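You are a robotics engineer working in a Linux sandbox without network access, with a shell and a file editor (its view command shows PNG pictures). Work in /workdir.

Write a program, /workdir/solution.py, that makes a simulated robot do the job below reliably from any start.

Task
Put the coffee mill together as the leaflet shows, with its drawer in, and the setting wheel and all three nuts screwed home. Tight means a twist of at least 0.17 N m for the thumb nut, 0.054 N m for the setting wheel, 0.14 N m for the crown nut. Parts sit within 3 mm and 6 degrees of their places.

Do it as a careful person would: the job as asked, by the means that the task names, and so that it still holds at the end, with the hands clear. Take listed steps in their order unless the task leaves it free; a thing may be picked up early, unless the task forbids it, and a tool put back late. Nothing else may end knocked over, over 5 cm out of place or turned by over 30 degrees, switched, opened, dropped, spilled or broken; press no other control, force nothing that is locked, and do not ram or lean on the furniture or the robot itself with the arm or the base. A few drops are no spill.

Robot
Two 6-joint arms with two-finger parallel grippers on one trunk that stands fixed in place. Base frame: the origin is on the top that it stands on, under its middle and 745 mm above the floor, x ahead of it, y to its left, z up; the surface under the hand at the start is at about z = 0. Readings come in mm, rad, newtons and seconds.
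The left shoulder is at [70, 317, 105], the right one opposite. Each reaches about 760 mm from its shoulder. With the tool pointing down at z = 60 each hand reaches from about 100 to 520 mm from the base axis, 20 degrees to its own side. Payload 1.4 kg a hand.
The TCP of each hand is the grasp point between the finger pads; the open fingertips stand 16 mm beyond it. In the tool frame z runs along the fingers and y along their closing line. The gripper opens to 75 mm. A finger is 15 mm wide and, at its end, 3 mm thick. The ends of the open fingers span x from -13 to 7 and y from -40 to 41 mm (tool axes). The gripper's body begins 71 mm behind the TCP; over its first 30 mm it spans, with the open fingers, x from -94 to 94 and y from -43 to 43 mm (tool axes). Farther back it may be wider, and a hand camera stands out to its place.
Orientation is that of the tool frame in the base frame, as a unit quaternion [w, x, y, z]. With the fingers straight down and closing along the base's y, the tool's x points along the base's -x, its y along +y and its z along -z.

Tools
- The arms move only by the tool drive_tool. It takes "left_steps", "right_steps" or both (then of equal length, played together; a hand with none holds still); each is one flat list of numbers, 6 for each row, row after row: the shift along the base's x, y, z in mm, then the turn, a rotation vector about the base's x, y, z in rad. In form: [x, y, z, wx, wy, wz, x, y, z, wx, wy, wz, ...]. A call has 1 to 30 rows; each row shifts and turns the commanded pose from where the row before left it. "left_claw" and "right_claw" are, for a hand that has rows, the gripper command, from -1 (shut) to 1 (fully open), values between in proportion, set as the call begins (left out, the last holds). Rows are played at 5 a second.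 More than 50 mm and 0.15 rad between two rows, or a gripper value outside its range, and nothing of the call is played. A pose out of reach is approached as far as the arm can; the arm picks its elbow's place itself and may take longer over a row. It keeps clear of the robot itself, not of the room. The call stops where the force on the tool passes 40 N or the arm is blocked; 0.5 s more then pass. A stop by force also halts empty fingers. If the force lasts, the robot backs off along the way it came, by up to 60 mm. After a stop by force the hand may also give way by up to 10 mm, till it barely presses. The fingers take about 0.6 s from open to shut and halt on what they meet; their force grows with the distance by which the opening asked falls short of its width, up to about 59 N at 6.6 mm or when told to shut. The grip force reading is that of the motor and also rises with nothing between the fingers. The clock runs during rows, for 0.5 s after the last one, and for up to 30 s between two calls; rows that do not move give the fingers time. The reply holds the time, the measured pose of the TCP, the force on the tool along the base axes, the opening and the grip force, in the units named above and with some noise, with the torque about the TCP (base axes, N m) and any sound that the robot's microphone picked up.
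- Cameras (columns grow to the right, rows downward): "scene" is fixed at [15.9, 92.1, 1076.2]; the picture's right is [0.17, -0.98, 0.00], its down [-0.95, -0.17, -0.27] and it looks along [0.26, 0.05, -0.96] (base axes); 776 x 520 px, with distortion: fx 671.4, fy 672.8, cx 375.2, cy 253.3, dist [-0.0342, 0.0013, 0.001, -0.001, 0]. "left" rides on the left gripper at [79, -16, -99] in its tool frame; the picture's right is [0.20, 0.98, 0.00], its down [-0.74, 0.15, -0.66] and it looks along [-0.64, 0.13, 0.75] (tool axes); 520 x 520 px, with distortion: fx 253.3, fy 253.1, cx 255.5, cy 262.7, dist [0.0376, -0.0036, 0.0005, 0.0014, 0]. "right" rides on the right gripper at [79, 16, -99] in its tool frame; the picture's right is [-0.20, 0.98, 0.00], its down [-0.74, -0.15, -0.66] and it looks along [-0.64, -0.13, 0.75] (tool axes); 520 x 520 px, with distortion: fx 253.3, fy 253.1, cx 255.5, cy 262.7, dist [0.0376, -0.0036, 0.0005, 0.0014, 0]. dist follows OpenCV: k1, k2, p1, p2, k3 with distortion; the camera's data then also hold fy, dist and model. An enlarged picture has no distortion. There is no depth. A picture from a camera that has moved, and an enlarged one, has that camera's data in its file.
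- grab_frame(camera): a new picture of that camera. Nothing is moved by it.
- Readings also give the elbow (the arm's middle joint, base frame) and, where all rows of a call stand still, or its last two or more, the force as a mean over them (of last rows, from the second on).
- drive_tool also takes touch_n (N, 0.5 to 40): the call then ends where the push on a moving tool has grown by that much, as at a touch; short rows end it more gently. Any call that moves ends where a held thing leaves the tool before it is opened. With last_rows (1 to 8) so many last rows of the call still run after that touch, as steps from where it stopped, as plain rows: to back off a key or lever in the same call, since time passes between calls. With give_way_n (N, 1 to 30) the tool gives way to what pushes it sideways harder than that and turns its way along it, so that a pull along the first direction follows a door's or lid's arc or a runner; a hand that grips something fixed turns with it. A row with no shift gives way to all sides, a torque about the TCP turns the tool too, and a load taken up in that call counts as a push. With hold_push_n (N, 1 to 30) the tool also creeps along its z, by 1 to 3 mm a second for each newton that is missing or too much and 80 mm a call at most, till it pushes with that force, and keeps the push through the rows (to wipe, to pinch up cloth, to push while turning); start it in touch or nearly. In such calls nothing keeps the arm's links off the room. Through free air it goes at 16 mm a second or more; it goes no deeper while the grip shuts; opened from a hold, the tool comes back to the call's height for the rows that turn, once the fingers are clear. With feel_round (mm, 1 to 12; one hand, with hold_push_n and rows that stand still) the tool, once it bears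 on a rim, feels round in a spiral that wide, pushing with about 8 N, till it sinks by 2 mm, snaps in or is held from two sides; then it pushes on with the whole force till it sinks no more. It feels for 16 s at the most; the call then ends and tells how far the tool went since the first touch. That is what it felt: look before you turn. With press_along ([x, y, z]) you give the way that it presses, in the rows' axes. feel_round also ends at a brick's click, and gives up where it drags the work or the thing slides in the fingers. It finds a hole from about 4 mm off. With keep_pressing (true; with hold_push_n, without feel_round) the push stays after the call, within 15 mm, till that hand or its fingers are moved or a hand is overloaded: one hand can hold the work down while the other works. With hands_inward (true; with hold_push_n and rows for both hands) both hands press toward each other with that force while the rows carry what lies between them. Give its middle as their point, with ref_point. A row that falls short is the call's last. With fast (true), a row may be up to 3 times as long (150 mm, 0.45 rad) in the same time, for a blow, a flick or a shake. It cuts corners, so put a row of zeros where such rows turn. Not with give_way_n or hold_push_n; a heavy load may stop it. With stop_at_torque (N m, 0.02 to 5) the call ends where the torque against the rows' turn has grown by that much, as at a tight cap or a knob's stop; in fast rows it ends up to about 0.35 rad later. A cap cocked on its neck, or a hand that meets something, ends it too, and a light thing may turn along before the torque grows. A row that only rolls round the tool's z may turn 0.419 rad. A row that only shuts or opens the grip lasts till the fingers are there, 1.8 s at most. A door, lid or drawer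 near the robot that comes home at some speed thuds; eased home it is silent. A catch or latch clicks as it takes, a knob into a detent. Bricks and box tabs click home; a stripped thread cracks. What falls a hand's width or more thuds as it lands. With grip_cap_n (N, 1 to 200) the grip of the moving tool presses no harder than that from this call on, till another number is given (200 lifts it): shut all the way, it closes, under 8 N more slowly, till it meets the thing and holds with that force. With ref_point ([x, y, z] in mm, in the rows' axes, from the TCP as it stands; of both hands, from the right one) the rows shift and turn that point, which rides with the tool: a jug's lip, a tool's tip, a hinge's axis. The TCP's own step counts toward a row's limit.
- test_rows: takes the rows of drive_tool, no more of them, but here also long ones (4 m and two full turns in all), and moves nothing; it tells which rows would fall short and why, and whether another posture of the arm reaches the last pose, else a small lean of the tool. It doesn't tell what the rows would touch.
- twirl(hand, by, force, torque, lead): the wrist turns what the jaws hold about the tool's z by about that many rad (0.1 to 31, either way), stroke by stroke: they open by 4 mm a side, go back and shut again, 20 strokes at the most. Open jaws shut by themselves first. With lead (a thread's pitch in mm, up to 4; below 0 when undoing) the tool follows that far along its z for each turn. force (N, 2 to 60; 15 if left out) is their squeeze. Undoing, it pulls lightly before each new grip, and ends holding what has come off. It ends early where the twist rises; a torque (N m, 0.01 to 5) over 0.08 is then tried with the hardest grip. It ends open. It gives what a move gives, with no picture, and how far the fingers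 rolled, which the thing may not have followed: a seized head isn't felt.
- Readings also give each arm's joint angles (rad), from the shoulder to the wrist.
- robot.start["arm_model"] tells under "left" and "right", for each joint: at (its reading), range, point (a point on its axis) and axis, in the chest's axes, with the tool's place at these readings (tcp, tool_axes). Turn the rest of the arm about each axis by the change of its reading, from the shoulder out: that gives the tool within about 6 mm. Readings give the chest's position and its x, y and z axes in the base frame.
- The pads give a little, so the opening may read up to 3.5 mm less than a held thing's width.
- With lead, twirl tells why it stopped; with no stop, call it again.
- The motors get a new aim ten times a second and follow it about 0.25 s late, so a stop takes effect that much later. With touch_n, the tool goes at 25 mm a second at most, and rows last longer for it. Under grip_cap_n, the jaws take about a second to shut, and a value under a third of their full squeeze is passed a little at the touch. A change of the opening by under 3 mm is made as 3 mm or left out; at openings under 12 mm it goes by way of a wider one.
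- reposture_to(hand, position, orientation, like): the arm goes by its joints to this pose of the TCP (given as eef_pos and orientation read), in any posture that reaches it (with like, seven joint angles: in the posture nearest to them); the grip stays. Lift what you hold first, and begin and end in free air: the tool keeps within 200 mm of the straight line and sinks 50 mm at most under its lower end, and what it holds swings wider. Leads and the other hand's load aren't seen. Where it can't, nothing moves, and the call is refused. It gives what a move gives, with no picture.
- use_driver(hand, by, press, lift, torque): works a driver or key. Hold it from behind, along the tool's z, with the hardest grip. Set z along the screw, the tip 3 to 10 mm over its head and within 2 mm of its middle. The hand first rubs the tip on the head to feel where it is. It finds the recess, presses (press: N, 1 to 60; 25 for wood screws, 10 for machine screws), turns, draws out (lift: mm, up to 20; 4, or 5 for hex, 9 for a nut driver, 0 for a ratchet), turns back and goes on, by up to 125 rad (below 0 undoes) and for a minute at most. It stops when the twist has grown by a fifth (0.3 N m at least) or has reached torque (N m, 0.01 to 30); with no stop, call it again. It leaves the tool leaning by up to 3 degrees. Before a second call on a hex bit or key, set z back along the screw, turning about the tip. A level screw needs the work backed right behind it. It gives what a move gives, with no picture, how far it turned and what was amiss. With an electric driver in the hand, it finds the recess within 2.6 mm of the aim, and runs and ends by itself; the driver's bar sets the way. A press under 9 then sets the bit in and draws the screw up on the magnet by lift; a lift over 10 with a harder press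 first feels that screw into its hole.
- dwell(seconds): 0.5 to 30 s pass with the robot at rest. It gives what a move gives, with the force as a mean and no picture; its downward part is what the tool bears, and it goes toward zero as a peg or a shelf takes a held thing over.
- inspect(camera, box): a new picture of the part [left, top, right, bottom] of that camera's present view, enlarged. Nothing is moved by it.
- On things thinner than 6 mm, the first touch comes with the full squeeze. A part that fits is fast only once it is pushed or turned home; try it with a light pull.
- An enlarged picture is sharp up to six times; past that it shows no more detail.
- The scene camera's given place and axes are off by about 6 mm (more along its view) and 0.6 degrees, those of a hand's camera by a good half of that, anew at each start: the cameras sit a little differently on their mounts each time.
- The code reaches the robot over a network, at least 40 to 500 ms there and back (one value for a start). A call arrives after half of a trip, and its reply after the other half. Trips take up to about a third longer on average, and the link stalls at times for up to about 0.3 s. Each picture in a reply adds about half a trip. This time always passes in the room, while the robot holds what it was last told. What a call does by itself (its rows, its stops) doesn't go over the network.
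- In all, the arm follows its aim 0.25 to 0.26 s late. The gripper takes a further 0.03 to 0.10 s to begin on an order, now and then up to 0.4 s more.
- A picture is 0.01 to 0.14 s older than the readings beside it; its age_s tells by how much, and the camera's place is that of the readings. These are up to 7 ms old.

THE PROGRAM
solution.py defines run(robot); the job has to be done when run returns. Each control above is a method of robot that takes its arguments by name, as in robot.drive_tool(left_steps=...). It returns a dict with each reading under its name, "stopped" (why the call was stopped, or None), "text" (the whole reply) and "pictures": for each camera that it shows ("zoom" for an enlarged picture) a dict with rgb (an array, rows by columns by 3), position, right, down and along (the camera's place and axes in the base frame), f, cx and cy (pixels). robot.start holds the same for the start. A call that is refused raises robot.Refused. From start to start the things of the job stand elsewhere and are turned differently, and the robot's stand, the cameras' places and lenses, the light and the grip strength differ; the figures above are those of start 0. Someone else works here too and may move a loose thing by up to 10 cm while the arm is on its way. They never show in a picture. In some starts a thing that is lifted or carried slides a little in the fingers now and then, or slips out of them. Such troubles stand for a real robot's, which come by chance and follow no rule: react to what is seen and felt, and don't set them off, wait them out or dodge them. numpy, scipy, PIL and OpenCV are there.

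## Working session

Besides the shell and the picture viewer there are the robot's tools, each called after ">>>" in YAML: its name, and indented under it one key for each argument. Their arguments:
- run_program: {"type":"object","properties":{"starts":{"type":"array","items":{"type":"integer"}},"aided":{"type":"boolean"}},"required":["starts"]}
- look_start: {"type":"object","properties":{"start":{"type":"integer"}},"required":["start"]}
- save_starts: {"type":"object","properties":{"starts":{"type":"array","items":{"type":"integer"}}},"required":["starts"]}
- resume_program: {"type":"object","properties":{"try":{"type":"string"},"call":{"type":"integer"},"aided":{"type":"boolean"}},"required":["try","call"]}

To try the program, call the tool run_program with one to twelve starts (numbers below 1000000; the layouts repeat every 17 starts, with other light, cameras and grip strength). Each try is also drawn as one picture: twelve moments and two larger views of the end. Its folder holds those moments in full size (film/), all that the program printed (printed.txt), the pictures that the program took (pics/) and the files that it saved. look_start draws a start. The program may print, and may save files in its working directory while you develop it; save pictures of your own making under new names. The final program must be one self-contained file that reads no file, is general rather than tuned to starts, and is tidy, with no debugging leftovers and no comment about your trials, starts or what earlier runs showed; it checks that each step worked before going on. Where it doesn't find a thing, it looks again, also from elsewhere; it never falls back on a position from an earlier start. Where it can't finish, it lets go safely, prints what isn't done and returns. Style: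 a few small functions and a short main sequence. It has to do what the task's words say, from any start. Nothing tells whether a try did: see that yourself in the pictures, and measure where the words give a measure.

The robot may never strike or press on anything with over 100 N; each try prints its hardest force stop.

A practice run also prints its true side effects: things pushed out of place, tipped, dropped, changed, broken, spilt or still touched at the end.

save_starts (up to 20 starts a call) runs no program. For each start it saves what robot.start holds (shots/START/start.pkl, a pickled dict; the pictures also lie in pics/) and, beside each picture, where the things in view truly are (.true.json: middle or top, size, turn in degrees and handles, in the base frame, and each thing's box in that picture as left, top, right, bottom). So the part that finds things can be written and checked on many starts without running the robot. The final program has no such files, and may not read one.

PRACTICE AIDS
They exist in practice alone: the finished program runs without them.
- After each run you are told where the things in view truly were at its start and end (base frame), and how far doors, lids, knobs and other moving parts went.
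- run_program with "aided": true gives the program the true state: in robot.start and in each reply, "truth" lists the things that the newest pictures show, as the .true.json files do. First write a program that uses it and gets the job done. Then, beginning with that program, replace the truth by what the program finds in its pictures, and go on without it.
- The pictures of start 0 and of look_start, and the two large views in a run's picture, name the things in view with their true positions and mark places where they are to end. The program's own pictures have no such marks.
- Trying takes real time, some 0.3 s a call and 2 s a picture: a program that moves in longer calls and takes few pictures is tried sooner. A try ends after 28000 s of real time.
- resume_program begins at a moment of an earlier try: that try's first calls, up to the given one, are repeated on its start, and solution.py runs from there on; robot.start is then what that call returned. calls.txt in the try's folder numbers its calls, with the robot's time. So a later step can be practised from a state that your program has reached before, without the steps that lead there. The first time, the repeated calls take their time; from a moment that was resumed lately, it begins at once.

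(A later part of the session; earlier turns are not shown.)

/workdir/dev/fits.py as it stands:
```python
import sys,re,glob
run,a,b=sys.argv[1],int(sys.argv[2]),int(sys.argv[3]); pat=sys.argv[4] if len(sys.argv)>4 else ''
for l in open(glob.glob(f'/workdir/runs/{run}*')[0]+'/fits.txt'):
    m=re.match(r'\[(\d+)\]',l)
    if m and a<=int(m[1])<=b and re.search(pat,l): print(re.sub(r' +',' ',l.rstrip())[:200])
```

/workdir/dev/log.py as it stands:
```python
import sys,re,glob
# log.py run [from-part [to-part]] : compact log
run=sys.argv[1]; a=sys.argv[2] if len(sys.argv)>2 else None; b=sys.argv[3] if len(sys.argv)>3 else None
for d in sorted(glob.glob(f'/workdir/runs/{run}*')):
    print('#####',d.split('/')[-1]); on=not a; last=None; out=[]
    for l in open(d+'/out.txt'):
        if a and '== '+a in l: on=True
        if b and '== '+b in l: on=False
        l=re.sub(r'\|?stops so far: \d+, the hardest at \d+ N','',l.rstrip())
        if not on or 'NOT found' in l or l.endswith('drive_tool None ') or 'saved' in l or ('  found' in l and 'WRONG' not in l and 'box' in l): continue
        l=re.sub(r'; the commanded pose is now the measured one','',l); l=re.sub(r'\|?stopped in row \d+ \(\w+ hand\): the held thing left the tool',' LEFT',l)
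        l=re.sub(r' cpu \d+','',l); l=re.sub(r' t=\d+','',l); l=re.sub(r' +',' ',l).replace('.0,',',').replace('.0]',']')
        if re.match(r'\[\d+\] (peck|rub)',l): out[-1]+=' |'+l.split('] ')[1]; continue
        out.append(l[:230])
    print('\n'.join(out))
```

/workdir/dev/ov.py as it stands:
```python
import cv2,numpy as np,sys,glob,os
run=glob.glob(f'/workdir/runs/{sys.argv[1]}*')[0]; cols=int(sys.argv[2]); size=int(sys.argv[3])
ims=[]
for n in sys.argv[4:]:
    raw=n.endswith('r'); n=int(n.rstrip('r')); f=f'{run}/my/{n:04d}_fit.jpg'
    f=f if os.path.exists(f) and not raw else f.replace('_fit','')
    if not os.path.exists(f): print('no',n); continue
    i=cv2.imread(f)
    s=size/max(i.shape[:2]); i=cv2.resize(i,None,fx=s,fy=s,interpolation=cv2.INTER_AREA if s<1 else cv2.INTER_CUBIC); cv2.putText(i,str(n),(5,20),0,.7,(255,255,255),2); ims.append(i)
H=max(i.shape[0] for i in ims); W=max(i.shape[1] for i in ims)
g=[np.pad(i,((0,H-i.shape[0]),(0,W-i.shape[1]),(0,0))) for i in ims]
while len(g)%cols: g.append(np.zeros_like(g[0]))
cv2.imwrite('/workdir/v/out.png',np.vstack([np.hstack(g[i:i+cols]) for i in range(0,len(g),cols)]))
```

>>> run_program:
  starts: [170,171,173,175,176,178,179,181,183,184,185,186]
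  aided: true

```text
start 170: the program ran to its end; ended at 2110 s after 1393 calls; force stops 0; side effects: none; picture: runs/058_start170/film.png
truly, at the start (base frame, mm): mill box middle [335.0, 201.0, 69.0], turned -58.0 degrees; grounds drawer middle [273.0, 498.0, 29.0], turned -83.0 degrees; burr seat middle [297.0, 366.0, 21.0], turned 7.0 degrees; burr ring middle [420.0, 451.0, 18.0], turned -83.0 degrees; burr spindle middle [435.0, 376.0, 64.0], turned -83.0 degrees; bean hopper middle [447.0, -203.0, 24.0], turned -90.0 degrees; brass pillar middle [412.0, 553.0, 33.0], turned -83.0 degrees; brass pillar middle [418.0, 507.0, 33.0], turned -83.0 degrees; bearing bridge middle [416.0, -113.0, 19.0], turned 0.0 degrees; thrust washer middle [281.0, -114.0, 18.0], turned -90.0 degrees; mill crank middle [355.0, -50.0, 34.0], turned 0.0 degrees; thumb nut middle [267.0, -174.0, 14.0], turned -90.0 degrees; thumb nut middle [267.0, -229.0, 14.0], turned -90.0 degrees; setting wheel middle [332.0, -168.0, 13.0], turned -90.0 degrees; crown nut middle [332.0, -228.0, 17.0], turned -90.0 degrees; crank board middle [367.0, -138.0, 8.0], turned -90.0 degrees
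truly, at the end (base frame, mm): mill box middle [230.0, 88.0, 69.0], turned -91.0 degrees; grounds drawer middle [215.0, 87.0, 31.0], turned -91.0 degrees; burr seat middle [238.0, 88.0, 66.0], turned -91.0 degrees; burr ring middle [238.0, 88.0, 77.0], turned -179.0 degrees; burr spindle middle [238.0, 88.0, 111.0], turned -180.0 degrees; bean hopper middle [238.0, 88.0, 97.0], turned -29.0 degrees; brass pillar middle [237.0, 38.0, 92.0], turned -169.0 degrees; brass pillar middle [239.0, 138.0, 92.0], turned -146.0 degrees; bearing bridge middle [238.0, 88.0, 120.0], turned -91.0 degrees; mill crank middle [238.0, 68.0, 161.0], turned -91.0 degrees; thumb nut middle [239.0, 137.0, 129.0], turned -42.0 degrees; thumb nut middle [237.0, 37.0, 129.0], turned -21.0 degrees; setting wheel middle [238.0, 88.0, 133.0], turned -90.0 degrees; crown nut middle [238.0, 88.0, 160.0], turned -31.0 degrees; burr board middle [345.0, 445.0, 11.0], turned -83.0 degrees
Trouble with the second pillar: the mill isn't where it was.
Trouble with the setting wheel: the setting wheel isn't where it was.
Trouble with the crown nut: the crown nut doesn't sit right.

start 171: the program ran to its end; ended at 1855 s after 1170 calls; force stops 0; side effects: none; picture: runs/058_start171/film.png
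truly, at the start (base frame, mm): mill box middle [395.0, -87.0, 69.0], turned -66.0 degrees; grounds drawer middle [296.0, 275.0, 29.0], turned -94.0 degrees; burr seat middle [294.0, 141.0, 21.0], turned -4.0 degrees; burr ring middle [431.0, 200.0, 18.0], turned -94.0 degrees; burr spindle middle [431.0, 124.0, 64.0], turned -94.0 degrees; bean hopper middle [425.0, -420.0, 24.0], turned -91.0 degrees; brass pillar middle [443.0, 302.0, 33.0], turned -94.0 degrees; brass pillar middle [440.0, 256.0, 33.0], turned -94.0 degrees; bearing bridge middle [398.0, -330.0, 19.0], turned -1.0 degrees; thrust washer middle [263.0, -326.0, 18.0], turned -91.0 degrees; mill crank middle [338.0, -265.0, 34.0], turned -1.0 degrees; thumb nut middle [246.0, -386.0, 14.0], turned -91.0 degrees; setting wheel middle [311.0, -383.0, 13.0], turned -91.0 degrees; crown nut middle [310.0, -442.0, 17.0], turned -91.0 degrees; crank board middle [347.0, -353.0, 8.0], turned -91.0 degrees; burr board middle [356.0, 209.0, 11.0], turned -94.0 degrees
truly, at the end (base frame, mm): mill box middle [240.0, -93.0, 69.0], turned 89.0 degrees; grounds drawer middle [254.0, -94.0, 31.0], turned 89.0 degrees; burr seat middle [232.0, -92.0, 66.0], turned 89.0 degrees; burr ring middle [232.0, -93.0, 77.0], turned 180.0 degrees; burr spindle middle [232.0, -92.0, 111.0], turned -176.0 degrees; bean hopper middle [232.0, -93.0, 97.0], turned 0.0 degrees; brass pillar middle [232.0, -42.0, 92.0], turned -151.0 degrees; brass pillar middle [231.0, -143.0, 92.0], turned 119.0 degrees; bearing bridge middle [231.0, -92.0, 120.0], turned 89.0 degrees; mill crank middle [232.0, -72.0, 161.0], turned 89.0 degrees; thumb nut middle [231.0, -143.0, 129.0], turned -17.0 degrees; thumb nut middle [232.0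, -43.0, 129.0], turned 4.0 degrees; setting wheel middle [232.0, -92.0, 133.0], turned -57.0 degrees; crown nut middle [232.0, -92.0, 160.0], turned 11.0 degrees; crank board middle [347.0, -353.0, 8.0], turned -91.0 degrees
Trouble with the burr seat: the box isn't where it was.

start 173: the simulator could not run this start; take another

start 175: the program ran to its end; ended at 2037 s after 1153 calls; force stops 0; side effects: none; picture: runs/058_start175/film.png
truly, at the start (base frame, mm): mill box middle [322.0, 195.0, 69.0], turned -96.0 degrees; grounds drawer middle [285.0, 524.0, 29.0], turned -89.0 degrees; burr seat middle [294.0, 390.0, 21.0], turned 1.0 degrees; burr ring middle [426.0, 461.0, 18.0], turned -89.0 degrees; burr spindle middle [432.0, 385.0, 64.0], turned -89.0 degrees; bean hopper middle [446.0, -169.0, 24.0], turned -90.0 degrees; brass pillar middle [428.0, 563.0, 33.0], turned -89.0 degrees; brass pillar middle [429.0, 517.0, 33.0], turned -89.0 degrees; bearing bridge middle [415.0, -79.0, 19.0], turned 0.0 degrees; thrust washer middle [280.0, -80.0, 18.0], turned -90.0 degrees; mill crank middle [354.0, -16.0, 34.0], turned 0.0 degrees; thumb nut middle [266.0, -140.0, 14.0], turned -90.0 degrees; thumb nut middle [266.0, -195.0, 14.0], turned -90.0 degrees; setting wheel middle [331.0, -134.0, 13.0], turned -90.0 degrees; crown nut middle [331.0, -194.0, 17.0], turned -90.0 degrees; crank board middle [365.0, -104.0, 8.0], turned -90.0 degrees
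truly, at the end (base frame, mm): mill box middle [258.0, 105.0, 69.0], turned -81.0 degrees; grounds drawer middle [244.0, 102.0, 31.0], turned -80.0 degrees; burr seat middle [267.0, 105.0, 66.0], turned -80.0 degrees; burr ring middle [267.0, 105.0, 77.0], turned -168.0 degrees; burr spindle middle [268.0, 105.0, 111.0], turned -173.0 degrees; bean hopper middle [267.0, 105.0, 97.0], turned -18.0 degrees; brass pillar middle [258.0, 155.0, 92.0], turned -167.0 degrees; brass pillar middle [275.0, 56.0, 92.0], turned -167.0 degrees; bearing bridge middle [267.0, 105.0, 120.0], turned -81.0 degrees; mill crank middle [271.0, 85.0, 161.0], turned -81.0 degrees; thumb nut middle [259.0, 155.0, 129.0], turned -27.0 degrees; thumb nut middle [275.0, 57.0, 129.0], turned -61.0 degrees; setting wheel middle [268.0, 105.0, 133.0], turned -107.0 degrees; crown nut middle [268.0, 105.0, 160.0], turned -36.0 degrees; burr board middle [350.0, 463.0, 11.0], turned -89.0 degrees

start 176: the program ran to its end; ended at 1748 s after 1157 calls; force stops 0; side effects: none; picture: runs/058_start176/film.png
truly, at the start (base frame, mm): mill box middle [377.0, 183.0, 69.0], turned -96.0 degrees; grounds drawer middle [283.0, 522.0, 29.0], turned -94.0 degrees; burr seat middle [280.0, 388.0, 21.0], turned -4.0 degrees; burr ring middle [418.0, 446.0, 18.0], turned -94.0 degrees; burr spindle middle [417.0, 370.0, 64.0], turned -94.0 degrees; bean hopper middle [421.0, -191.0, 24.0], turned -88.0 degrees; brass pillar middle [430.0, 548.0, 33.0], turned -94.0 degrees; brass pillar middle [427.0, 502.0, 33.0], turned -94.0 degrees; bearing bridge middle [389.0, -102.0, 19.0], turned 2.0 degrees; thrust washer middle [254.0, -106.0, 18.0], turned -88.0 degrees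; mill crank middle [326.0, -41.0, 34.0], turned 2.0 degrees; thumb nut middle [241.0, -166.0, 14.0], turned -88.0 degrees; thumb nut middle [242.0, -221.0, 14.0], turned -88.0 degrees; setting wheel middle [305.0, -159.0, 13.0], turned -88.0 degrees; crown nut middle [307.0, -219.0, 17.0], turned -88.0 degrees; crank board middle [340.0, -128.0, 8.0], turned -88.0 degrees
truly, at the end (base frame, mm): mill box middle [229.0, 89.0, 69.0], turned -92.0 degrees; grounds drawer middle [214.0, 89.0, 31.0], turned -92.0 degrees; burr seat middle [237.0, 88.0, 66.0], turned -92.0 degrees; burr ring middle [237.0, 88.0, 77.0], turned 149.0 degrees; burr spindle middle [238.0, 88.0, 111.0], turned 177.0 degrees; bean hopper middle [237.0, 87.0, 97.0], turned -32.0 degrees; brass pillar middle [240.0, 139.0, 92.0], turned -141.0 degrees; brass pillar middle [235.0, 38.0, 92.0], turned -180.0 degrees; bearing bridge middle [238.0, 89.0, 120.0], turned -92.0 degrees; mill crank middle [237.0, 68.0, 161.0], turned -92.0 degrees; thumb nut middle [239.0, 139.0, 129.0], turned -36.0 degrees; thumb nut middle [235.0, 39.0, 129.0], turned -43.0 degrees; setting wheel middle [238.0, 88.0, 133.0], turned -87.0 degrees; crown nut middle [238.0, 88.0, 160.0], turned -43.0 degrees; burr board middle [343.0, 456.0, 11.0], turned -94.0 degrees

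start 178: the program ran to its end; ended at 2134 s after 1276 calls; force stops 0; side effects: none; picture: runs/058_start178/film.png
truly, at the start (base frame, mm): mill box middle [301.0, 203.0, 69.0], turned -72.0 degrees; grounds drawer middle [264.0, 511.0, 29.0], turned -86.0 degrees; burr seat middle [279.0, 378.0, 21.0], turned 4.0 degrees; burr ring middle [407.0, 454.0, 18.0], turned -86.0 degrees; burr spindle middle [417.0, 378.0, 64.0], turned -86.0 degrees; bean hopper middle [435.0, -170.0, 24.0], turned -90.0 degrees; brass pillar middle [406.0, 556.0, 33.0], turned -86.0 degrees; brass pillar middle [409.0, 510.0, 33.0], turned -86.0 degrees; bearing bridge middle [405.0, -80.0, 19.0], turned 0.0 degrees; thrust washer middle [270.0, -80.0, 18.0], turned -90.0 degrees; mill crank middle [344.0, -17.0, 34.0], turned 0.0 degrees; thumb nut middle [255.0, -140.0, 14.0], turned -90.0 degrees; thumb nut middle [255.0, -195.0, 14.0], turned -90.0 degrees; setting wheel middle [320.0, -135.0, 13.0], turned -90.0 degrees; crown nut middle [320.0, -195.0, 17.0], turned -90.0 degrees; crank board middle [355.0, -105.0, 8.0], turned -90.0 degrees
truly, at the end (base frame, mm): mill box middle [207.0, 97.0, 69.0], turned -91.0 degrees; grounds drawer middle [193.0, 98.0, 31.0], turned -91.0 degrees; burr seat middle [215.0, 97.0, 66.0], turned -91.0 degrees; burr ring middle [215.0, 97.0, 77.0], turned 178.0 degrees; burr spindle middle [216.0, 96.0, 111.0], turned 178.0 degrees; bean hopper middle [216.0, 97.0, 97.0], turned -32.0 degrees; brass pillar middle [215.0, 47.0, 92.0], turned -180.0 degrees; brass pillar middle [216.0, 148.0, 92.0], turned -149.0 degrees; bearing bridge middle [215.0, 97.0, 120.0], turned -91.0 degrees; mill crank middle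 [215.0, 76.0, 161.0], turned -91.0 degrees; thumb nut middle [216.0, 147.0, 129.0], turned -39.0 degrees; thumb nut middle [214.0, 47.0, 129.0], turned -70.0 degrees; setting wheel middle [216.0, 96.0, 133.0], turned -89.0 degrees; crown nut middle [216.0, 96.0, 160.0], turned -77.0 degrees; burr board middle [332.0, 453.0, 11.0], turned -86.0 degrees
Trouble with the hopper: the box isn't where it was.
Trouble with the hopper: the box isn't where it was.
Trouble with the hopper: the box isn't where it was.
Trouble with the crown nut: the crown nut doesn't sit right.

start 179: the program ran to its end; ended at 1001 s after 474 calls; force stops 0; side effects: none; picture: runs/058_start179/film.png
truly, at the start (base frame, mm): mill box middle [298.0, 214.0, 69.0], turned -80.0 degrees; grounds drawer middle [275.0, 508.0, 29.0], turned -87.0 degrees; burr seat middle [288.0, 375.0, 21.0], turned 3.0 degrees; burr ring middle [417.0, 449.0, 18.0], turned -87.0 degrees; burr spindle middle [426.0, 374.0, 64.0], turned -87.0 degrees; bean hopper middle [424.0, -169.0, 24.0], turned -89.0 degrees; brass pillar middle [417.0, 551.0, 33.0], turned -87.0 degrees; brass pillar middle [419.0, 506.0, 33.0], turned -87.0 degrees; bearing bridge middle [392.0, -79.0, 19.0], turned 1.0 degrees; thrust washer middle [257.0, -81.0, 18.0], turned -89.0 degrees; mill crank middle [330.0, -17.0, 34.0], turned 1.0 degrees; thumb nut middle [243.0, -142.0, 14.0], turned -89.0 degrees; thumb nut middle [244.0, -197.0, 14.0], turned -89.0 degrees; setting wheel middle [308.0, -136.0, 13.0], turned -89.0 degrees; crown nut middle [309.0, -196.0, 17.0], turned -89.0 degrees; crank board middle [343.0, -105.0, 8.0], turned -89.0 degrees
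truly, at the end (base frame, mm): mill box middle [218.0, 102.0, 69.0], turned -90.0 degrees; grounds drawer middle [204.0, 101.0, 31.0], turned -90.0 degrees; burr seat middle [228.0, 101.0, 67.0], turned -90.0 degrees; burr ring middle [228.0, 102.0, 77.0], turned 180.0 degrees; burr spindle middle [228.0, 102.0, 111.0], turned -120.0 degrees; bean hopper middle [426.0, -170.0, 24.0], turned -89.0 degrees; brass pillar middle [417.0, 551.0, 33.0], turned -87.0 degrees; brass pillar middle [419.0, 506.0, 33.0], turned -87.0 degrees; bearing bridge middle [392.0, -79.0, 19.0], turned 1.0 degrees; thrust washer middle [257.0, -82.0, 18.0], turned -89.0 degrees; mill crank middle [330.0, -17.0, 34.0], turned 1.0 degrees; thumb nut middle [243.0, -142.0, 14.0], turned -89.0 degrees; thumb nut middle [244.0, -197.0, 14.0], turned -89.0 degrees; setting wheel middle [308.0, -136.0, 13.0], turned -89.0 degrees; crown nut middle [309.0, -196.0, 17.0], turned -89.0 degrees; burr board middle [342.0, 450.0, 11.0], turned -87.0 degrees
Trouble with the hopper: the box isn't where it was.
Trouble with the hopper: the box isn't where it was.
Trouble with the hopper: the box isn't where it was.
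Trouble with the hopper: the box isn't where it was.
Trouble with the hopper: the box isn't where it was.
Trouble with the hopper: the box isn't where it was.
Trouble with the hopper: the box isn't where it was.
Stopped: the hopper couldn't be put on. Not done: hopper, first pillar, second pillar, bridge, first thumb nut, second thumb nut, thrust washer, setting wheel, crank, crown nut.

start 181: the program ran to its end; ended at 1494 s after 852 calls; force stops 0; side effects: none; picture: runs/058_start181/film.png
truly, at the start (base frame, mm): mill box middle [317.0, -96.0, 69.0], turned -89.0 degrees; grounds drawer middle [244.0, 302.0, 29.0], turned -97.0 degrees; burr seat middle [233.0, 168.0, 21.0], turned -7.0 degrees; burr ring middle [374.0, 219.0, 18.0], turned -97.0 degrees; burr spindle middle [369.0, 143.0, 64.0], turned -97.0 degrees; bean hopper middle [389.0, -404.0, 24.0], turned -90.0 degrees; brass pillar middle [391.0, 320.0, 33.0], turned -97.0 degrees; brass pillar middle [386.0, 274.0, 33.0], turned -97.0 degrees; bearing bridge middle [359.0, -314.0, 19.0], turned 0.0 degrees; thrust washer middle [224.0, -314.0, 18.0], turned -90.0 degrees; mill crank middle [298.0, -251.0, 34.0], turned 0.0 degrees; thumb nut middle [209.0, -374.0, 14.0], turned -90.0 degrees; setting wheel middle [274.0, -369.0, 13.0], turned -90.0 degrees; crown nut middle [274.0, -429.0, 17.0], turned -90.0 degrees; crank board middle [309.0, -339.0, 8.0], turned -90.0 degrees; burr board middle [300.0, 233.0, 11.0], turned -97.0 degrees
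truly, at the end (base frame, mm): mill box middle [233.0, -91.0, 69.0], turned 90.0 degrees; grounds drawer middle [247.0, -91.0, 31.0], turned 90.0 degrees; burr seat middle [225.0, -90.0, 66.0], turned -90.0 degrees; burr ring middle [225.0, -90.0, 77.0], turned -178.0 degrees; burr spindle middle [225.0, -90.0, 111.0], turned -90.0 degrees; bean hopper middle [225.0, -91.0, 97.0], turned 4.0 degrees; brass pillar middle [225.0, -40.0, 92.0], turned -150.0 degrees; brass pillar middle [225.0, -141.0, 92.0], turned 116.0 degrees; bearing bridge middle [225.0, -90.0, 120.0], turned 90.0 degrees; thrust washer middle [224.0, -314.0, 18.0], turned -90.0 degrees; mill crank middle [298.0, -251.0, 34.0], turned 0.0 degrees; thumb nut middle [225.0, -141.0, 129.0], turned 56.0 degrees; thumb nut middle [225.0, -41.0, 129.0], turned 53.0 degrees; setting wheel middle [274.0, -369.0, 13.0], turned -90.0 degrees; crown nut middle [274.0, -429.0, 17.0], turned -90.0 degrees; crank board middle [309.0, -339.0, 8.0], turned -90.0 degrees
Trouble with the burr seat: the box isn't where it was.
Trouble with the thrust washer: the thrust washer is out of reach.
Trouble with the thrust washer: the thrust washer is out of reach.
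Trouble with the thrust washer: the thrust washer is out of reach.
Trouble with the thrust washer: the thrust washer is out of reach.
Trouble with the thrust washer: the thrust washer is out of reach.
Trouble with the thrust washer: the thrust washer is out of reach.
Trouble with the thrust washer: the thrust washer is out of reach.
Stopped: the thrust washer couldn't be put on. Not done: thrust washer, setting wheel, crank, crown nut.

start 183: the program ran to its end; ended at 1796 s after 1172 calls; force stops 0; side effects: none; picture: runs/058_start183/film.png
truly, at the start (base frame, mm): mill box middle [350.0, -71.0, 69.0], turned -81.0 degrees; grounds drawer middle [282.0, 305.0, 29.0], turned -97.0 degrees; burr seat middle [271.0, 171.0, 21.0], turned -7.0 degrees; burr ring middle [412.0, 222.0, 18.0], turned -97.0 degrees; burr spindle middle [407.0, 146.0, 64.0], turned -97.0 degrees; bean hopper middle [424.0, -389.0, 24.0], turned -85.0 degrees; brass pillar middle [430.0, 323.0, 33.0], turned -97.0 degrees; brass pillar middle [424.0, 277.0, 33.0], turned -97.0 degrees; bearing bridge middle [386.0, -302.0, 19.0], turned 5.0 degrees; thrust washer middle [252.0, -313.0, 18.0], turned -85.0 degrees; mill crank middle [320.0, -244.0, 34.0], turned 5.0 degrees; thumb nut middle [242.0, -374.0, 14.0], turned -85.0 degrees; setting wheel middle [306.0, -364.0, 13.0], turned -85.0 degrees; crown nut middle [311.0, -424.0, 17.0], turned -85.0 degrees; crank board middle [339.0, -331.0, 8.0], turned -85.0 degrees; burr board middle [338.0, 235.0, 11.0], turned -97.0 degrees
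truly, at the end (base frame, mm): mill box middle [228.0, -104.0, 69.0], turned 90.0 degrees; grounds drawer middle [243.0, -104.0, 31.0], turned 89.0 degrees; burr seat middle [220.0, -103.0, 66.0], turned -90.0 degrees; burr ring middle [220.0, -103.0, 77.0], turned -180.0 degrees; burr spindle middle [219.0, -104.0, 111.0], turned 180.0 degrees; bean hopper middle [220.0, -103.0, 97.0], turned 0.0 degrees; brass pillar middle [220.0, -54.0, 92.0], turned -150.0 degrees; brass pillar middle [220.0, -154.0, 92.0], turned 120.0 degrees; bearing bridge middle [219.0, -103.0, 120.0], turned 90.0 degrees; mill crank middle [220.0, -84.0, 161.0], turned 90.0 degrees; thumb nut middle [220.0, -154.0, 129.0], turned -14.0 degrees; thumb nut middle [219.0, -54.0, 129.0], turned 5.0 degrees; setting wheel middle [219.0, -104.0, 133.0], turned -66.0 degrees; crown nut middle [219.0, -104.0, 160.0], turned 9.0 degrees; crank board middle [339.0, -331.0, 8.0], turned -85.0 degrees

start 184: the program ran to its end; ended at 1620 s after 1102 calls; force stops 0; side effects: none; picture: runs/058_start184/film.png
truly, at the start (base frame, mm): mill box middle [196.0, 213.0, 69.0], turned -90.0 degrees; grounds drawer middle [195.0, 535.0, 29.0], turned -92.0 degrees; burr seat middle [197.0, 401.0, 21.0], turned -2.0 degrees; burr ring middle [332.0, 464.0, 18.0], turned -92.0 degrees; burr spindle middle [335.0, 388.0, 64.0], turned -92.0 degrees; bean hopper middle [330.0, -170.0, 24.0], turned -95.0 degrees; brass pillar middle [341.0, 566.0, 33.0], turned -92.0 degrees; brass pillar middle [339.0, 520.0, 33.0], turned -92.0 degrees; bearing bridge middle [307.0, -78.0, 19.0], turned -5.0 degrees; thrust washer middle [172.0, -67.0, 18.0], turned -95.0 degrees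; mill crank middle [251.0, -10.0, 34.0], turned -5.0 degrees; thumb nut middle [153.0, -125.0, 14.0], turned -95.0 degrees; thumb nut middle [148.0, -180.0, 14.0], turned -95.0 degrees; setting wheel middle [218.0, -126.0, 13.0], turned -95.0 degrees; crown nut middle [213.0, -185.0, 17.0], turned -95.0 degrees; burr board middle [257.0, 471.0, 11.0], turned -92.0 degrees
truly, at the end (base frame, mm): mill box middle [246.0, 137.0, 69.0], turned -79.0 degrees; grounds drawer middle [232.0, 135.0, 31.0], turned -79.0 degrees; burr seat middle [254.0, 138.0, 66.0], turned -79.0 degrees; burr ring middle [255.0, 137.0, 77.0], turned 162.0 degrees; burr spindle middle [255.0, 138.0, 111.0], turned -73.0 degrees; bean hopper middle [255.0, 138.0, 97.0], turned -17.0 degrees; brass pillar middle [264.0, 89.0, 92.0], turned -158.0 degrees; brass pillar middle [245.0, 187.0, 92.0], turned -132.0 degrees; bearing bridge middle [254.0, 138.0, 120.0], turned -79.0 degrees; mill crank middle [259.0, 118.0, 161.0], turned -79.0 degrees; thumb nut middle [245.0, 187.0, 129.0], turned -25.0 degrees; thumb nut middle [263.0, 89.0, 129.0], turned -59.0 degrees; setting wheel middle [255.0, 138.0, 133.0], turned 53.0 degrees; crown nut middle [255.0, 138.0, 160.0], turned -19.0 degrees; burr board middle [257.0, 471.0, 11.0], turned -92.0 degrees

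start 185: the program ran to its end; ended at 2460 s after 1287 calls; force stops 0; side effects: none; picture: runs/058_start185/film.png
truly, at the start (base frame, mm): mill box middle [354.0, 203.0, 69.0], turned -67.0 degrees; grounds drawer middle [292.0, 540.0, 29.0], turned -100.0 degrees; burr seat middle [275.0, 407.0, 21.0], turned -10.0 degrees; burr ring middle [418.0, 451.0, 18.0], turned -100.0 degrees; burr spindle middle [410.0, 376.0, 64.0], turned -100.0 degrees; bean hopper middle [428.0, -208.0, 24.0], turned -92.0 degrees; brass pillar middle [441.0, 551.0, 33.0], turned -100.0 degrees; brass pillar middle [433.0, 506.0, 33.0], turned -100.0 degrees; bearing bridge middle [402.0, -117.0, 19.0], turned -2.0 degrees; thrust washer middle [267.0, -112.0, 18.0], turned -92.0 degrees; mill crank middle [343.0, -52.0, 34.0], turned -2.0 degrees; thumb nut middle [249.0, -171.0, 14.0], turned -92.0 degrees; thumb nut middle [247.0, -226.0, 14.0], turned -92.0 degrees; setting wheel middle [315.0, -169.0, 13.0], turned -92.0 degrees; crown nut middle [312.0, -228.0, 17.0], turned -92.0 degrees; crank board middle [351.0, -140.0, 8.0], turned -92.0 degrees
truly, at the end (base frame, mm): mill box middle [229.0, 105.0, 69.0], turned -79.0 degrees; grounds drawer middle [215.0, 102.0, 31.0], turned -79.0 degrees; burr seat middle [238.0, 106.0, 66.0], turned -79.0 degrees; burr ring middle [238.0, 106.0, 77.0], turned -167.0 degrees; burr spindle middle [238.0, 106.0, 111.0], turned -172.0 degrees; bean hopper middle [238.0, 106.0, 97.0], turned -16.0 degrees; brass pillar middle [229.0, 156.0, 92.0], turned -174.0 degrees; brass pillar middle [246.0, 58.0, 92.0], turned -163.0 degrees; bearing bridge middle [238.0, 106.0, 120.0], turned -80.0 degrees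; mill crank middle [242.0, 86.0, 161.0], turned -79.0 degrees; thumb nut middle [228.0, 156.0, 129.0], turned -26.0 degrees; thumb nut middle [247.0, 58.0, 129.0], turned 1.0 degrees; setting wheel middle [238.0, 106.0, 133.0], turned -78.0 degrees; crown nut middle [238.0, 106.0, 160.0], turned -70.0 degrees; burr board middle [345.0, 468.0, 11.0], turned -100.0 degrees
Trouble with the crown nut: the crown nut has slipped.
Trouble with the crown nut: the crown nut doesn't sit right.

start 186: the program ran to its end; ended at 1947 s after 1179 calls; force stops 0; side effects: none; picture: runs/058_start186/film.png
truly, at the start (base frame, mm): mill box middle [364.0, 183.0, 69.0], turned -95.0 degrees; grounds drawer middle [244.0, 496.0, 29.0], turned -80.0 degrees; burr seat middle [274.0, 365.0, 21.0], turned 10.0 degrees; burr ring middle [393.0, 456.0, 18.0], turned -80.0 degrees; burr spindle middle [411.0, 382.0, 64.0], turned -80.0 degrees; bean hopper middle [443.0, -160.0, 24.0], turned -87.0 degrees; brass pillar middle [379.0, 557.0, 33.0], turned -80.0 degrees; brass pillar middle [388.0, 512.0, 33.0], turned -80.0 degrees; bearing bridge middle [409.0, -71.0, 19.0], turned 3.0 degrees; thrust washer middle [274.0, -78.0, 18.0], turned -87.0 degrees; mill crank middle [344.0, -12.0, 34.0], turned 3.0 degrees; thumb nut middle [262.0, -139.0, 14.0], turned -87.0 degrees; thumb nut middle [265.0, -194.0, 14.0], turned -87.0 degrees; setting wheel middle [327.0, -131.0, 13.0], turned -87.0 degrees; crown nut middle [330.0, -191.0, 17.0], turned -87.0 degrees; burr board middle [318.0, 447.0, 11.0], turned -80.0 degrees
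truly, at the end (base frame, mm): mill box middle [248.0, 112.0, 69.0], turned -81.0 degrees; grounds drawer middle [233.0, 109.0, 31.0], turned -81.0 degrees; burr seat middle [256.0, 114.0, 66.0], turned -82.0 degrees; burr ring middle [256.0, 113.0, 77.0], turned -172.0 degrees; burr spindle middle [256.0, 113.0, 111.0], turned -168.0 degrees; bean hopper middle [257.0, 113.0, 97.0], turned -21.0 degrees; brass pillar middle [263.0, 64.0, 92.0], turned -176.0 degrees; brass pillar middle [249.0, 163.0, 92.0], turned -140.0 degrees; bearing bridge middle [256.0, 114.0, 120.0], turned -82.0 degrees; mill crank middle [260.0, 94.0, 161.0], turned -81.0 degrees; thumb nut middle [263.0, 64.0, 129.0], turned -58.0 degrees; thumb nut middle [249.0, 163.0, 129.0], turned -27.0 degrees; setting wheel middle [256.0, 113.0, 133.0], turned -69.0 degrees; crown nut middle [256.0, 113.0, 160.0], turned -22.0 degrees; burr board middle [318.0, 446.0, 11.0], turned -80.0 degrees
Trouble with the drawer: the mill isn't where it was.
```

```bash
cd /workdir; python3 dev/log.py 058_start179 hopper | cut -c1-260; python3 dev/log.py 058_start178 hopper "first pillar" | cut -c1-260;  python3 dev/log.py 058_start181 thrust | cut -c1-260 | head -20; python3 dev/log.py 058 | grep -E "^#|TROUBLE|WRONG|MOVED|>>" | cut -c1-220
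```

```text
##### 058_start179
[302] == hopper
[311] took right 3.1 r 373 spin 9 hold [-0. -1. -2. -0. -1. -3.]
[315] TROUBLE the box isn't where it was ['attach', 'present', 'watch', 'sight'] [([225, 102, 190], -31, 1, [173, 207])]
[323] == hopper
[330] TROUBLE the box isn't where it was ['attach', 'present', 'watch', 'sight'] [([223, 101, 184], -30, 1, [168, 201])]
[340] put (422.5,-170.7,7.3 yaw 90.6 tilt 0.0)
[347] found hopper [346] (423.3,-168.8,7.5 yaw 90.6 tilt 0.0) [-1, 0, 0] 0
[350] found hopper [349] (422.5,-169.6,7.2 yaw 90.6 tilt 0.0) [-1, -1, -1] 0
[350] == hopper
[359] took right 3.1 r 373 spin 9 hold [-0. -0. -1. -0. -1. -3.]
[364] TROUBLE the box isn't where it was ['attach', 'present', 'watch', 'sight'] [([226, 103, 192], -31, 0, [176, 208])]
[372] == hopper
[379] TROUBLE the box isn't where it was ['attach', 'present', 'watch', 'sight'] [([222, 102, 183], -30, 1, [166, 200])]
[388] put (422.6,-171.7,7.0 yaw 90.6 tilt 0.0)
[395] found hopper [394] (423.9,-170.1,7.2 yaw 90.7 tilt 0.0) [-1, -1, -1] 0
[398] found hopper [397] (423.4,-171.2,7.3 yaw 90.6 tilt 0.0) [-2, -2, -1] 0
[398] == hopper
[408] took right 2.6 r 378 spin 9 hold [ 0. -1. -0. -2. -2. -4.]
[413] TROUBLE the box isn't where it was ['attach', 'present', 'watch', 'sight'] [([225, 105, 189], -27, 1, [172, 205])]
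[421] == hopper
[428] TROUBLE the box isn't where it was ['attach', 'present', 'watch', 'sight'] [([223, 100, 185], -27, 0, [169, 201])]
[439] put (423.3,-171.8,7.0 yaw 90.7 tilt 0.0)
[446] found hopper [445] (424.8,-171.1,7.2 yaw 90.7 tilt 0.0) [-1, -1, -1] 0
[449] found hopper [448] (424.6,-172.1,7.2 yaw 90.6 tilt 0.0) [-1, -2, -1] 0
[449] == hopper
[457] took right 2.7 r 376 spin 10 hold [ 0. -1. -1. -1. -1. -4.]
[462] TROUBLE the box isn't where it was ['attach', 'present', 'watch', 'sight'] [([225, 101, 189], -30, 0, [173, 205])]
[471] put (424.3,-173,7.1 yaw 90.7 tilt 0.0)
##### 058_start178
[305] == hopper
[315] took right 3.5 r 395 spin 10 hold [-1. -1. -2. -0. -1. -3.]
[319] TROUBLE the box isn't where it was ['attach', 'present', 'watch', 'sight'] [([211, 101, 192], -33, 1, [176, 209])]
[327] == hopper
[334] TROUBLE the box isn't where it was ['attach', 'present', 'watch', 'sight'] [([212, 99, 184], -32, 0, [167, 200])]
[345] put (445.7,-171.3,10.9 yaw 90.2 tilt 0.0)
[352] found hopper [351] (446.1,-171.3,10.5 yaw 90.2 tilt 0.0) [11, 1, 2] 0
[355] found hopper [354] (445.3,-172.2,10.3 yaw 90.2 tilt 0.0) [10, 0, 2] 0
[355] == hopper
[364] took right 3.5 r 394 spin 11 hold [-1. -1. -4. -1. -1. -3.]
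[369] TROUBLE the box isn't where it was ['attach', 'present', 'watch', 'sight'] [([213, 102, 190], -33, 1, [173, 207])]
[377] == hopper
[408] sits True [ -0.1 0.2 0. -0. -0. -120.2] [([-0.2, 0.5, 81], 60, 0)]
##### 058_start181
[780] == thrust washer
[780] TROUBLE the thrust washer is out of reach ['attach', 'fetch', 'pass_on'] [([224, -314, 18], -90, 0, [16, 20])]
[790] found thrust washer [789] (230.2,-311,16.2 yaw 89.4 tilt 0.0) [6, 3, 0] 0
[793] found thrust washer [792] (231.1,-311.3,16.4 yaw 89.4 tilt 0.0) [7, 3, 0] 0
[793] == thrust washer
[793] TROUBLE the thrust washer is out of reach ['attach', 'fetch', 'pass_on'] [([224, -314, 18], -90, 0, [16, 20])]
[801] found thrust washer [800] (230.1,-311.4,16.2 yaw 89.4 tilt 0.0) [6, 3, 0] 0
[804] found thrust washer [803] (230.6,-311.8,16.7 yaw 89.4 tilt 0.0) [7, 2, 1] 0
[804] == thrust washer
[804] TROUBLE the thrust washer is out of reach ['attach', 'fetch', 'pass_on'] [([224, -314, 18], -90, 0, [16, 20])]
[812] found thrust washer [811] (229.9,-311.2,16.1 yaw 89.4 tilt 0.0) [6, 3, 0] 0
[815] found thrust washer [814] (230.2,-311.6,16.5 yaw 89.4 tilt 0.0) [6, 2, 1] 0
[815] == thrust washer
[815] TROUBLE the thrust washer is out of reach ['attach', 'fetch', 'pass_on'] [([224, -314, 18], -90, 0, [16, 20])]
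[823] found thrust washer [822] (230.1,-311.4,16.2 yaw 89.4 tilt 0.0) [6, 3, 0] 0
[826] found thrust washer [825] (230.5,-312.2,16.5 yaw 89.4 tilt 0.0) [6, 2, 1] 0
[826] == thrust washer
[826] TROUBLE the thrust washer is out of reach ['attach', 'fetch', 'pass_on'] [([224, -314, 18], -90, 0, [16, 20])]
[834] found thrust washer [833] (230.4,-311.5,16.3 yaw 89.4 tilt 0.0) [6, 3, 0] 0
##### 058_start170
[100] MOVED mill box [335. 201. 69.] [333. 99. 69.] -89.0 0
[176] MOVED mill box [344. 94. 69.] [236. 93. 69.] -91.0 0
[449] TROUBLE the mill isn't where it was ['attach', 'put_down', 'lower', 'compare', 'fit_mill'] [([236, 41, 133], -176, 1, [108, 158]), ([237, 142, 92], -145, 0, [67, 118])]
[678] >> drive_tool stopped in row 17 (left hand): the torque grew by the amount asked stopped in row 17 (left hand): the torque grew by the amount asked
[808] >> drive_tool stopped in row 18 (left hand): the torque grew by the amount asked stopped in row 18 (left hand): the torque grew by the amount asked
[860] TROUBLE the setting wheel isn't where it was ['attach', 'fetch', 'take', 'grasp', 'approach', 'sight'] [([264, -147, 13], -90, 0, [8, 18])]
[1236] >> drive_tool stopped in row 12 (left hand): the torque grew by the amount asked stopped in row 12 (left hand): the torque grew by the amount asked
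[1249] >> drive_tool stopped in row 3 (left hand): the torque grew by the amount asked stopped in row 3 (left hand): the torque grew by the amount asked
[1262] TROUBLE the crown nut doesn't sit right ['attach'] [([238, 88, 160], -46, 0, [152, 169])]
[1363] >> drive_tool stopped in row 4 (left hand): the torque grew by the amount asked stopped in row 4 (left hand): the torque grew by the amount asked
##### 058_start171
[7] found box [6] (422.6,-98.6,1.3 yaw -66.2 tilt 0.0) [20, -15, 1] -0 WRONG
[115] MOVED mill box [395. -88. 69.] [351. -74. 69.] -112.0 0
[182] MOVED mill box [349. -74. 69.] [242. -82. 69.] 132.0 0
[190] TROUBLE the box isn't where it was ['attach', 'draw_near', 'move_box', 'slide_box', 'sight'] [([294, 141, 21], -4, 0, [16, 25])]
[212] MOVED mill box [241. -80. 69.] [243. -91. 69.] 95.0 0
[699] >> drive_tool stopped in row 16 (right hand): the torque grew by the amount asked stopped in row 16 (right hand): the torque grew by the amount asked
[803] >> drive_tool stopped in row 18 (right hand): the torque grew by the amount asked stopped in row 18 (right hand): the torque grew by the amount asked
[1140] >> drive_tool stopped in row 4 (right hand): the torque grew by the amount asked stopped in row 4 (right hand): the torque grew by the amount asked
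##### 058_start175
[99] MOVED mill box [322. 196. 69.] [337. 118. 69.] -90.0 0
[161] MOVED mill box [351. 111. 69.] [260. 110. 69.] -80.0 0
[600] >> drive_tool stopped in row 19 (left hand): the torque grew by the amount asked stopped in row 19 (left hand): the torque grew by the amount asked
[712] >> drive_tool stopped in row 21 (left hand): the torque grew by the amount asked stopped in row 21 (left hand): the torque grew by the amount asked
[721] >> drive_tool stopped in row 5 (left hand): the torque grew by the amount asked stopped in row 5 (left hand): the torque grew by the amount asked
[1115] >> drive_tool stopped in row 10 (left hand): the torque grew by the amount asked stopped in row 10 (left hand): the torque grew by the amount asked
##### 058_start176
[108] MOVED mill box [378. 183. 69.] [329. 97. 69.] -91.0 0
[177] MOVED mill box [339. 89. 69.] [239. 91. 69.] -92.0 0
[604] >> drive_tool stopped in row 16 (left hand): the torque grew by the amount asked stopped in row 16 (left hand): the torque grew by the amount asked
[714] >> drive_tool stopped in row 15 (left hand): the torque grew by the amount asked stopped in row 15 (left hand): the torque grew by the amount asked
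[1122] >> drive_tool stopped in row 10 (left hand): the torque grew by the amount asked stopped in row 10 (left hand): the torque grew by the amount asked
##### 058_start178
[105] MOVED mill box [301. 203. 69.] [317. 113. 69.] -89.0 0
[170] MOVED mill box [335. 107. 69.] [221. 103. 69.] -91.0 0
[319] TROUBLE the box isn't where it was ['attach', 'present', 'watch', 'sight'] [([211, 101, 192], -33, 1, [176, 209])]
[334] TROUBLE the box isn't where it was ['attach', 'present', 'watch', 'sight'] [([212, 99, 184], -32, 0, [167, 200])]
[369] TROUBLE the box isn't where it was ['attach', 'present', 'watch', 'sight'] [([213, 102, 190], -33, 1, [173, 207])]
[646] >> drive_tool stopped in row 17 (left hand): the torque grew by the amount asked stopped in row 17 (left hand): the torque grew by the amount asked
[762] >> drive_tool stopped in row 4 (left hand): the torque grew by the amount asked stopped in row 4 (left hand): the torque grew by the amount asked
[1181] >> drive_tool stopped in row 4 (left hand): the torque grew by the amount asked stopped in row 4 (left hand): the torque grew by the amount asked
[1192] TROUBLE the crown nut doesn't sit right ['attach'] [([215, 96, 160], -30, 0, [152, 169])]
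[1230] >> drive_tool stopped in row 6 (left hand): the torque grew by the amount asked stopped in row 6 (left hand): the torque grew by the amount asked
[1248] >> drive_tool stopped in row 5 (left hand): the torque grew by the amount asked stopped in row 5 (left hand): the torque grew by the amount asked
##### 058_start179
[101] MOVED mill box [298. 214. 69.] [326. 114. 69.] -90.0 0
[169] MOVED mill box [343. 103. 69.] [228. 103. 69.] -91.0 0
[315] TROUBLE the box isn't where it was ['attach', 'present', 'watch', 'sight'] [([225, 102, 190], -31, 1, [173, 207])]
[330] TROUBLE the box isn't where it was ['attach', 'present', 'watch', 'sight'] [([223, 101, 184], -30, 1, [168, 201])]
[364] TROUBLE the box isn't where it was ['attach', 'present', 'watch', 'sight'] [([226, 103, 192], -31, 0, [176, 208])]
[379] TROUBLE the box isn't where it was ['attach', 'present', 'watch', 'sight'] [([222, 102, 183], -30, 1, [166, 200])]
[413] TROUBLE the box isn't where it was ['attach', 'present', 'watch', 'sight'] [([225, 105, 189], -27, 1, [172, 205])]
[428] TROUBLE the box isn't where it was ['attach', 'present', 'watch', 'sight'] [([223, 100, 185], -27, 0, [169, 201])]
[462] TROUBLE the box isn't where it was ['attach', 'present', 'watch', 'sight'] [([225, 101, 189], -30, 0, [173, 205])]
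##### 058_start181
[122] MOVED mill box [317. -96. 69.] [307. -86. 69.] -116.0 0
[196] >> drive_tool None left hand out of reach, approached as far as the arm can: row 1 (row 1: the arm can't take that pose from this posture; short by 0.0 mm and 0.052 rad)
[211] MOVED mill box [319. -96. 69.] [227. -79. 69.] 125.0 0
[219] TROUBLE the box isn't where it was ['attach', 'draw_near', 'move_box', 'slide_box', 'sight'] [([233, 168, 21], -7, 0, [16, 25])]
[241] MOVED mill box [227. -79. 69.] [234. -90. 69.] 95.0 0
[672] >> drive_tool stopped in row 19 (right hand): the torque grew by the amount asked stopped in row 19 (right hand): the torque grew by the amount asked
[772] >> drive_tool stopped in row 21 (right hand): the torque grew by the amount asked stopped in row 21 (right hand): the torque grew by the amount asked
[780] TROUBLE the thrust washer is out of reach ['attach', 'fetch', 'pass_on'] [([224, -314, 18], -90, 0, [16, 20])]
[793] TROUBLE the thrust washer is out of reach ['attach', 'fetch', 'pass_on'] [([224, -314, 18], -90, 0, [16, 20])]
[804] TROUBLE the thrust washer is out of reach ['attach', 'fetch', 'pass_on'] [([224, -314, 18], -90, 0, [16, 20])]
[815] TROUBLE the thrust washer is out of reach ['attach', 'fetch', 'pass_on'] [([224, -314, 18], -90, 0, [16, 20])]
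[826] TROUBLE the thrust washer is out of reach ['attach', 'fetch', 'pass_on'] [([224, -314, 18], -90, 0, [16, 20])]
[837] TROUBLE the thrust washer is out of reach ['attach', 'fetch', 'pass_on'] [([224, -314, 18], -90, 0, [16, 20])]
[848] TROUBLE the thrust washer is out of reach ['attach', 'fetch', 'pass_on'] [([224, -314, 18], -90, 0, [16, 20])]
##### 058_start183
[125] MOVED mill box [350. -71. 69.] [330. -67. 69.] -114.0 0
[174] MOVED mill box [329. -71. 69.] [336. -76. 69.] -119.0 0
[177] >> drive_tool None left hand out of reach, approached as far as the arm can: row 1 (row 1: the arm can't take that pose from this posture; short by 0.0 mm and 0.07 rad)
[190] MOVED mill box [337. -76. 69.] [ 227. -106. 69.] 122.0 0
[645] >> drive_tool stopped in row 16 (right hand): the torque grew by the amount asked stopped in row 16 (right hand): the torque grew by the amount asked
[752] >> drive_tool stopped in row 21 (right hand): the torque grew by the amount asked stopped in row 21 (right hand): the torque grew by the amount asked
[1135] >> drive_tool stopped in row 4 (right hand): the torque grew by the amount asked stopped in row 4 (right hand): the torque grew by the amount asked
##### 058_start184
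[112] MOVED mill box [196. 213. 69.] [311. 119. 69.] -90.0 0
[158] MOVED mill box [324. 113. 69.] [333. 113. 69.] -89.0 0
[174] MOVED mill box [334. 113. 69.] [247. 140. 69.] -80.0 0
[583] >> drive_tool stopped in row 17 (left hand): the torque grew by the amount asked stopped in row 17 (left hand): the torque grew by the amount asked
[708] >> drive_tool stopped in row 4 (left hand): the torque grew by the amount asked stopped in row 4 (left hand): the torque grew by the amount asked
[1071] >> drive_tool stopped in row 7 (left hand): the torque grew by the amount asked stopped in row 7 (left hand): the torque grew by the amount asked
##### 058_start185
[7] found box [6] (379.9,212.9,0.0 yaw -67.6 tilt 0.0) [18, 7, 0] -1 WRONG
[165] MOVED mill box [368. 208. 69.] [229. 109. 69.] -80.0 0
[639] >> drive_tool stopped in row 16 (left hand): the torque grew by the amount asked stopped in row 16 (left hand): the torque grew by the amount asked
[652] >> drive_tool None right hand out of reach, approached as far as the arm can: row 6 (row 6: the arm would meet the robot's body; short by 7.0 mm and 0.0 rad)
[653] >> drive_tool None right hand out of reach, approached as far as the arm can: row 1 (row 1: the arm would meet the robot's body; short by 7.0 mm and 0.0 rad)
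[654] >> drive_tool None right hand out of reach, approached as far as the arm can: row 1 (row 1: the arm would meet the robot's body; short by 7.0 mm and 0.0 rad)
[655] >> drive_tool None right hand out of reach, approached as far as the arm can: row 1 (row 1: the arm would meet the robot's body; short by 6.0 mm and 0.0 rad)
[656] >> drive_tool None right hand out of reach, approached as far as the arm can: row 1 (row 1: the arm would meet the robot's body; short by 6.0 mm and 0.0 rad)
[764] >> drive_tool stopped in row 19 (left hand): the torque grew by the amount asked stopped in row 19 (left hand): the torque grew by the amount asked
[987] >> drive_tool LEFT LEFT
[987] TROUBLE the crown nut has slipped ['attach', 'fetch', 'pass_on', 'put_aside', 'take', 'check_hold', 'held'] [([305, -229, 17], -83, 0, [8, 25])]
[1192] >> drive_tool stopped in row 4 (left hand): the torque grew by the amount asked stopped in row 4 (left hand): the torque grew by the amount asked
[1204] TROUBLE the crown nut doesn't sit right ['attach'] [([238, 106, 160], -29, 0, [152, 169])]
[1248] >> drive_tool stopped in row 8 (left hand): the torque grew by the amount asked stopped in row 8 (left hand): the torque grew by the amount asked
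##### 058_start186
[107] MOVED mill box [364. 183. 69.] [330. 123. 69.] -91.0 0
[108] MOVED mill box [330. 123. 69.] [326. 116. 69.] -91.0 0
[131] MOVED mill box [326. 116. 69.] [336. 115. 69.] -91.0 0
[159] MOVED mill box [339. 115. 69.] [349. 115. 69.] -89.0 0
[161] TROUBLE the mill isn't where it was ['attach', 'slide_in', 'push_in', 'compare', 'fit_mill'] [([248, 115, 34], -91, 2, [11, 57])]
[238] MOVED mill box [363. 114. 69.] [252. 117. 69.] -82.0 0
[647] >> drive_tool stopped in row 19 (left hand): the torque grew by the amount asked stopped in row 19 (left hand): the torque grew by the amount asked
[752] >> drive_tool stopped in row 18 (left hand): the torque grew by the amount asked stopped in row 18 (left hand): the torque grew by the amount asked
[1148] >> drive_tool stopped in row 7 (left hand): the torque grew by the amount asked stopped in row 7 (left hand): the torque grew by the amount asked
```

```bash
cd /workdir && python3 dev/fits.py 058_start179 312 316 | cut -c1-170; python3 dev/fits.py 058_start178 316 320 | cut -c1-170; python3 dev/fits.py 058_start178 378 384 | cut -c1-170; python3 dev/ov.py 058_start179 4 400 314 315 329 330
```

```text
[312] withdraw left 95
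[314] fit locate [314] - 0.00/0 (227.0,102.8,-2.2 yaw -90.3 tilt 0.2)[0. 0. 0. 0. 0. 0.]
[314] fit locate [314] - 0.00/0 (225.5,105.8,0.0 yaw -90.3 tilt 0.0)[0. 0. 0. 0. 0. 0.]
[315] fit locate [315] - 0.00/0 (227.0,102.8,-2.2 yaw -90.3 tilt 0.2)[0. 0. 0. 0. 0. 0.]
[315] fit locate [315] - 0.00/0 (225.5,105.8,0.0 yaw -90.3 tilt 0.0)[0. 0. 0. 0. 0. 0.]
[316] withdraw left 95
[318] fit locate [318] - 0.00/0 (225.3,101.0,3.1 yaw -90.5 tilt 0.2)[0. 0. 0. 0. 0. 0.]
[318] fit locate [318] - 0.00/0 (227.5,96.6,0.0 yaw -90.5 tilt 0.0)[0. 0. 0. 0. 0. 0.]
[319] fit locate [319] - 0.00/0 (225.3,101.0,3.1 yaw -90.5 tilt 0.2)[0. 0. 0. 0. 0. 0.]
[319] fit locate [319] - 0.00/0 (227.5,96.6,0.0 yaw -90.5 tilt 0.0)[0. 0. 0. 0. 0. 0.]
[378] fit check_hold [378] hopper 0.83/560 (263.1,-442.7,141.3 yaw 32.7 tilt 25.1)[-0. 0. -0.1 0.4 0.4 -1. ]
[378] fit check_hold [378] hopper 0.83/560 (263.1,-442.7,141.3 yaw 32.7 tilt 25.1)[ 0. 0. -0. 0.4 0.4 -1. ]
[380] withdraw left 95
[384] fit locate [384] - 0.83/600 (225.4,104.2,2.6 yaw -90.9 tilt 0.1)[-0.2 0. -0.4 -0. 0.1 -0.2]
[384] fit locate [384] - 0.82/593 (225.4,103.8,2.2 yaw -90.8 tilt 0.0)[ 1.1 2.4 2.2 -0. 0. 0. ]
```

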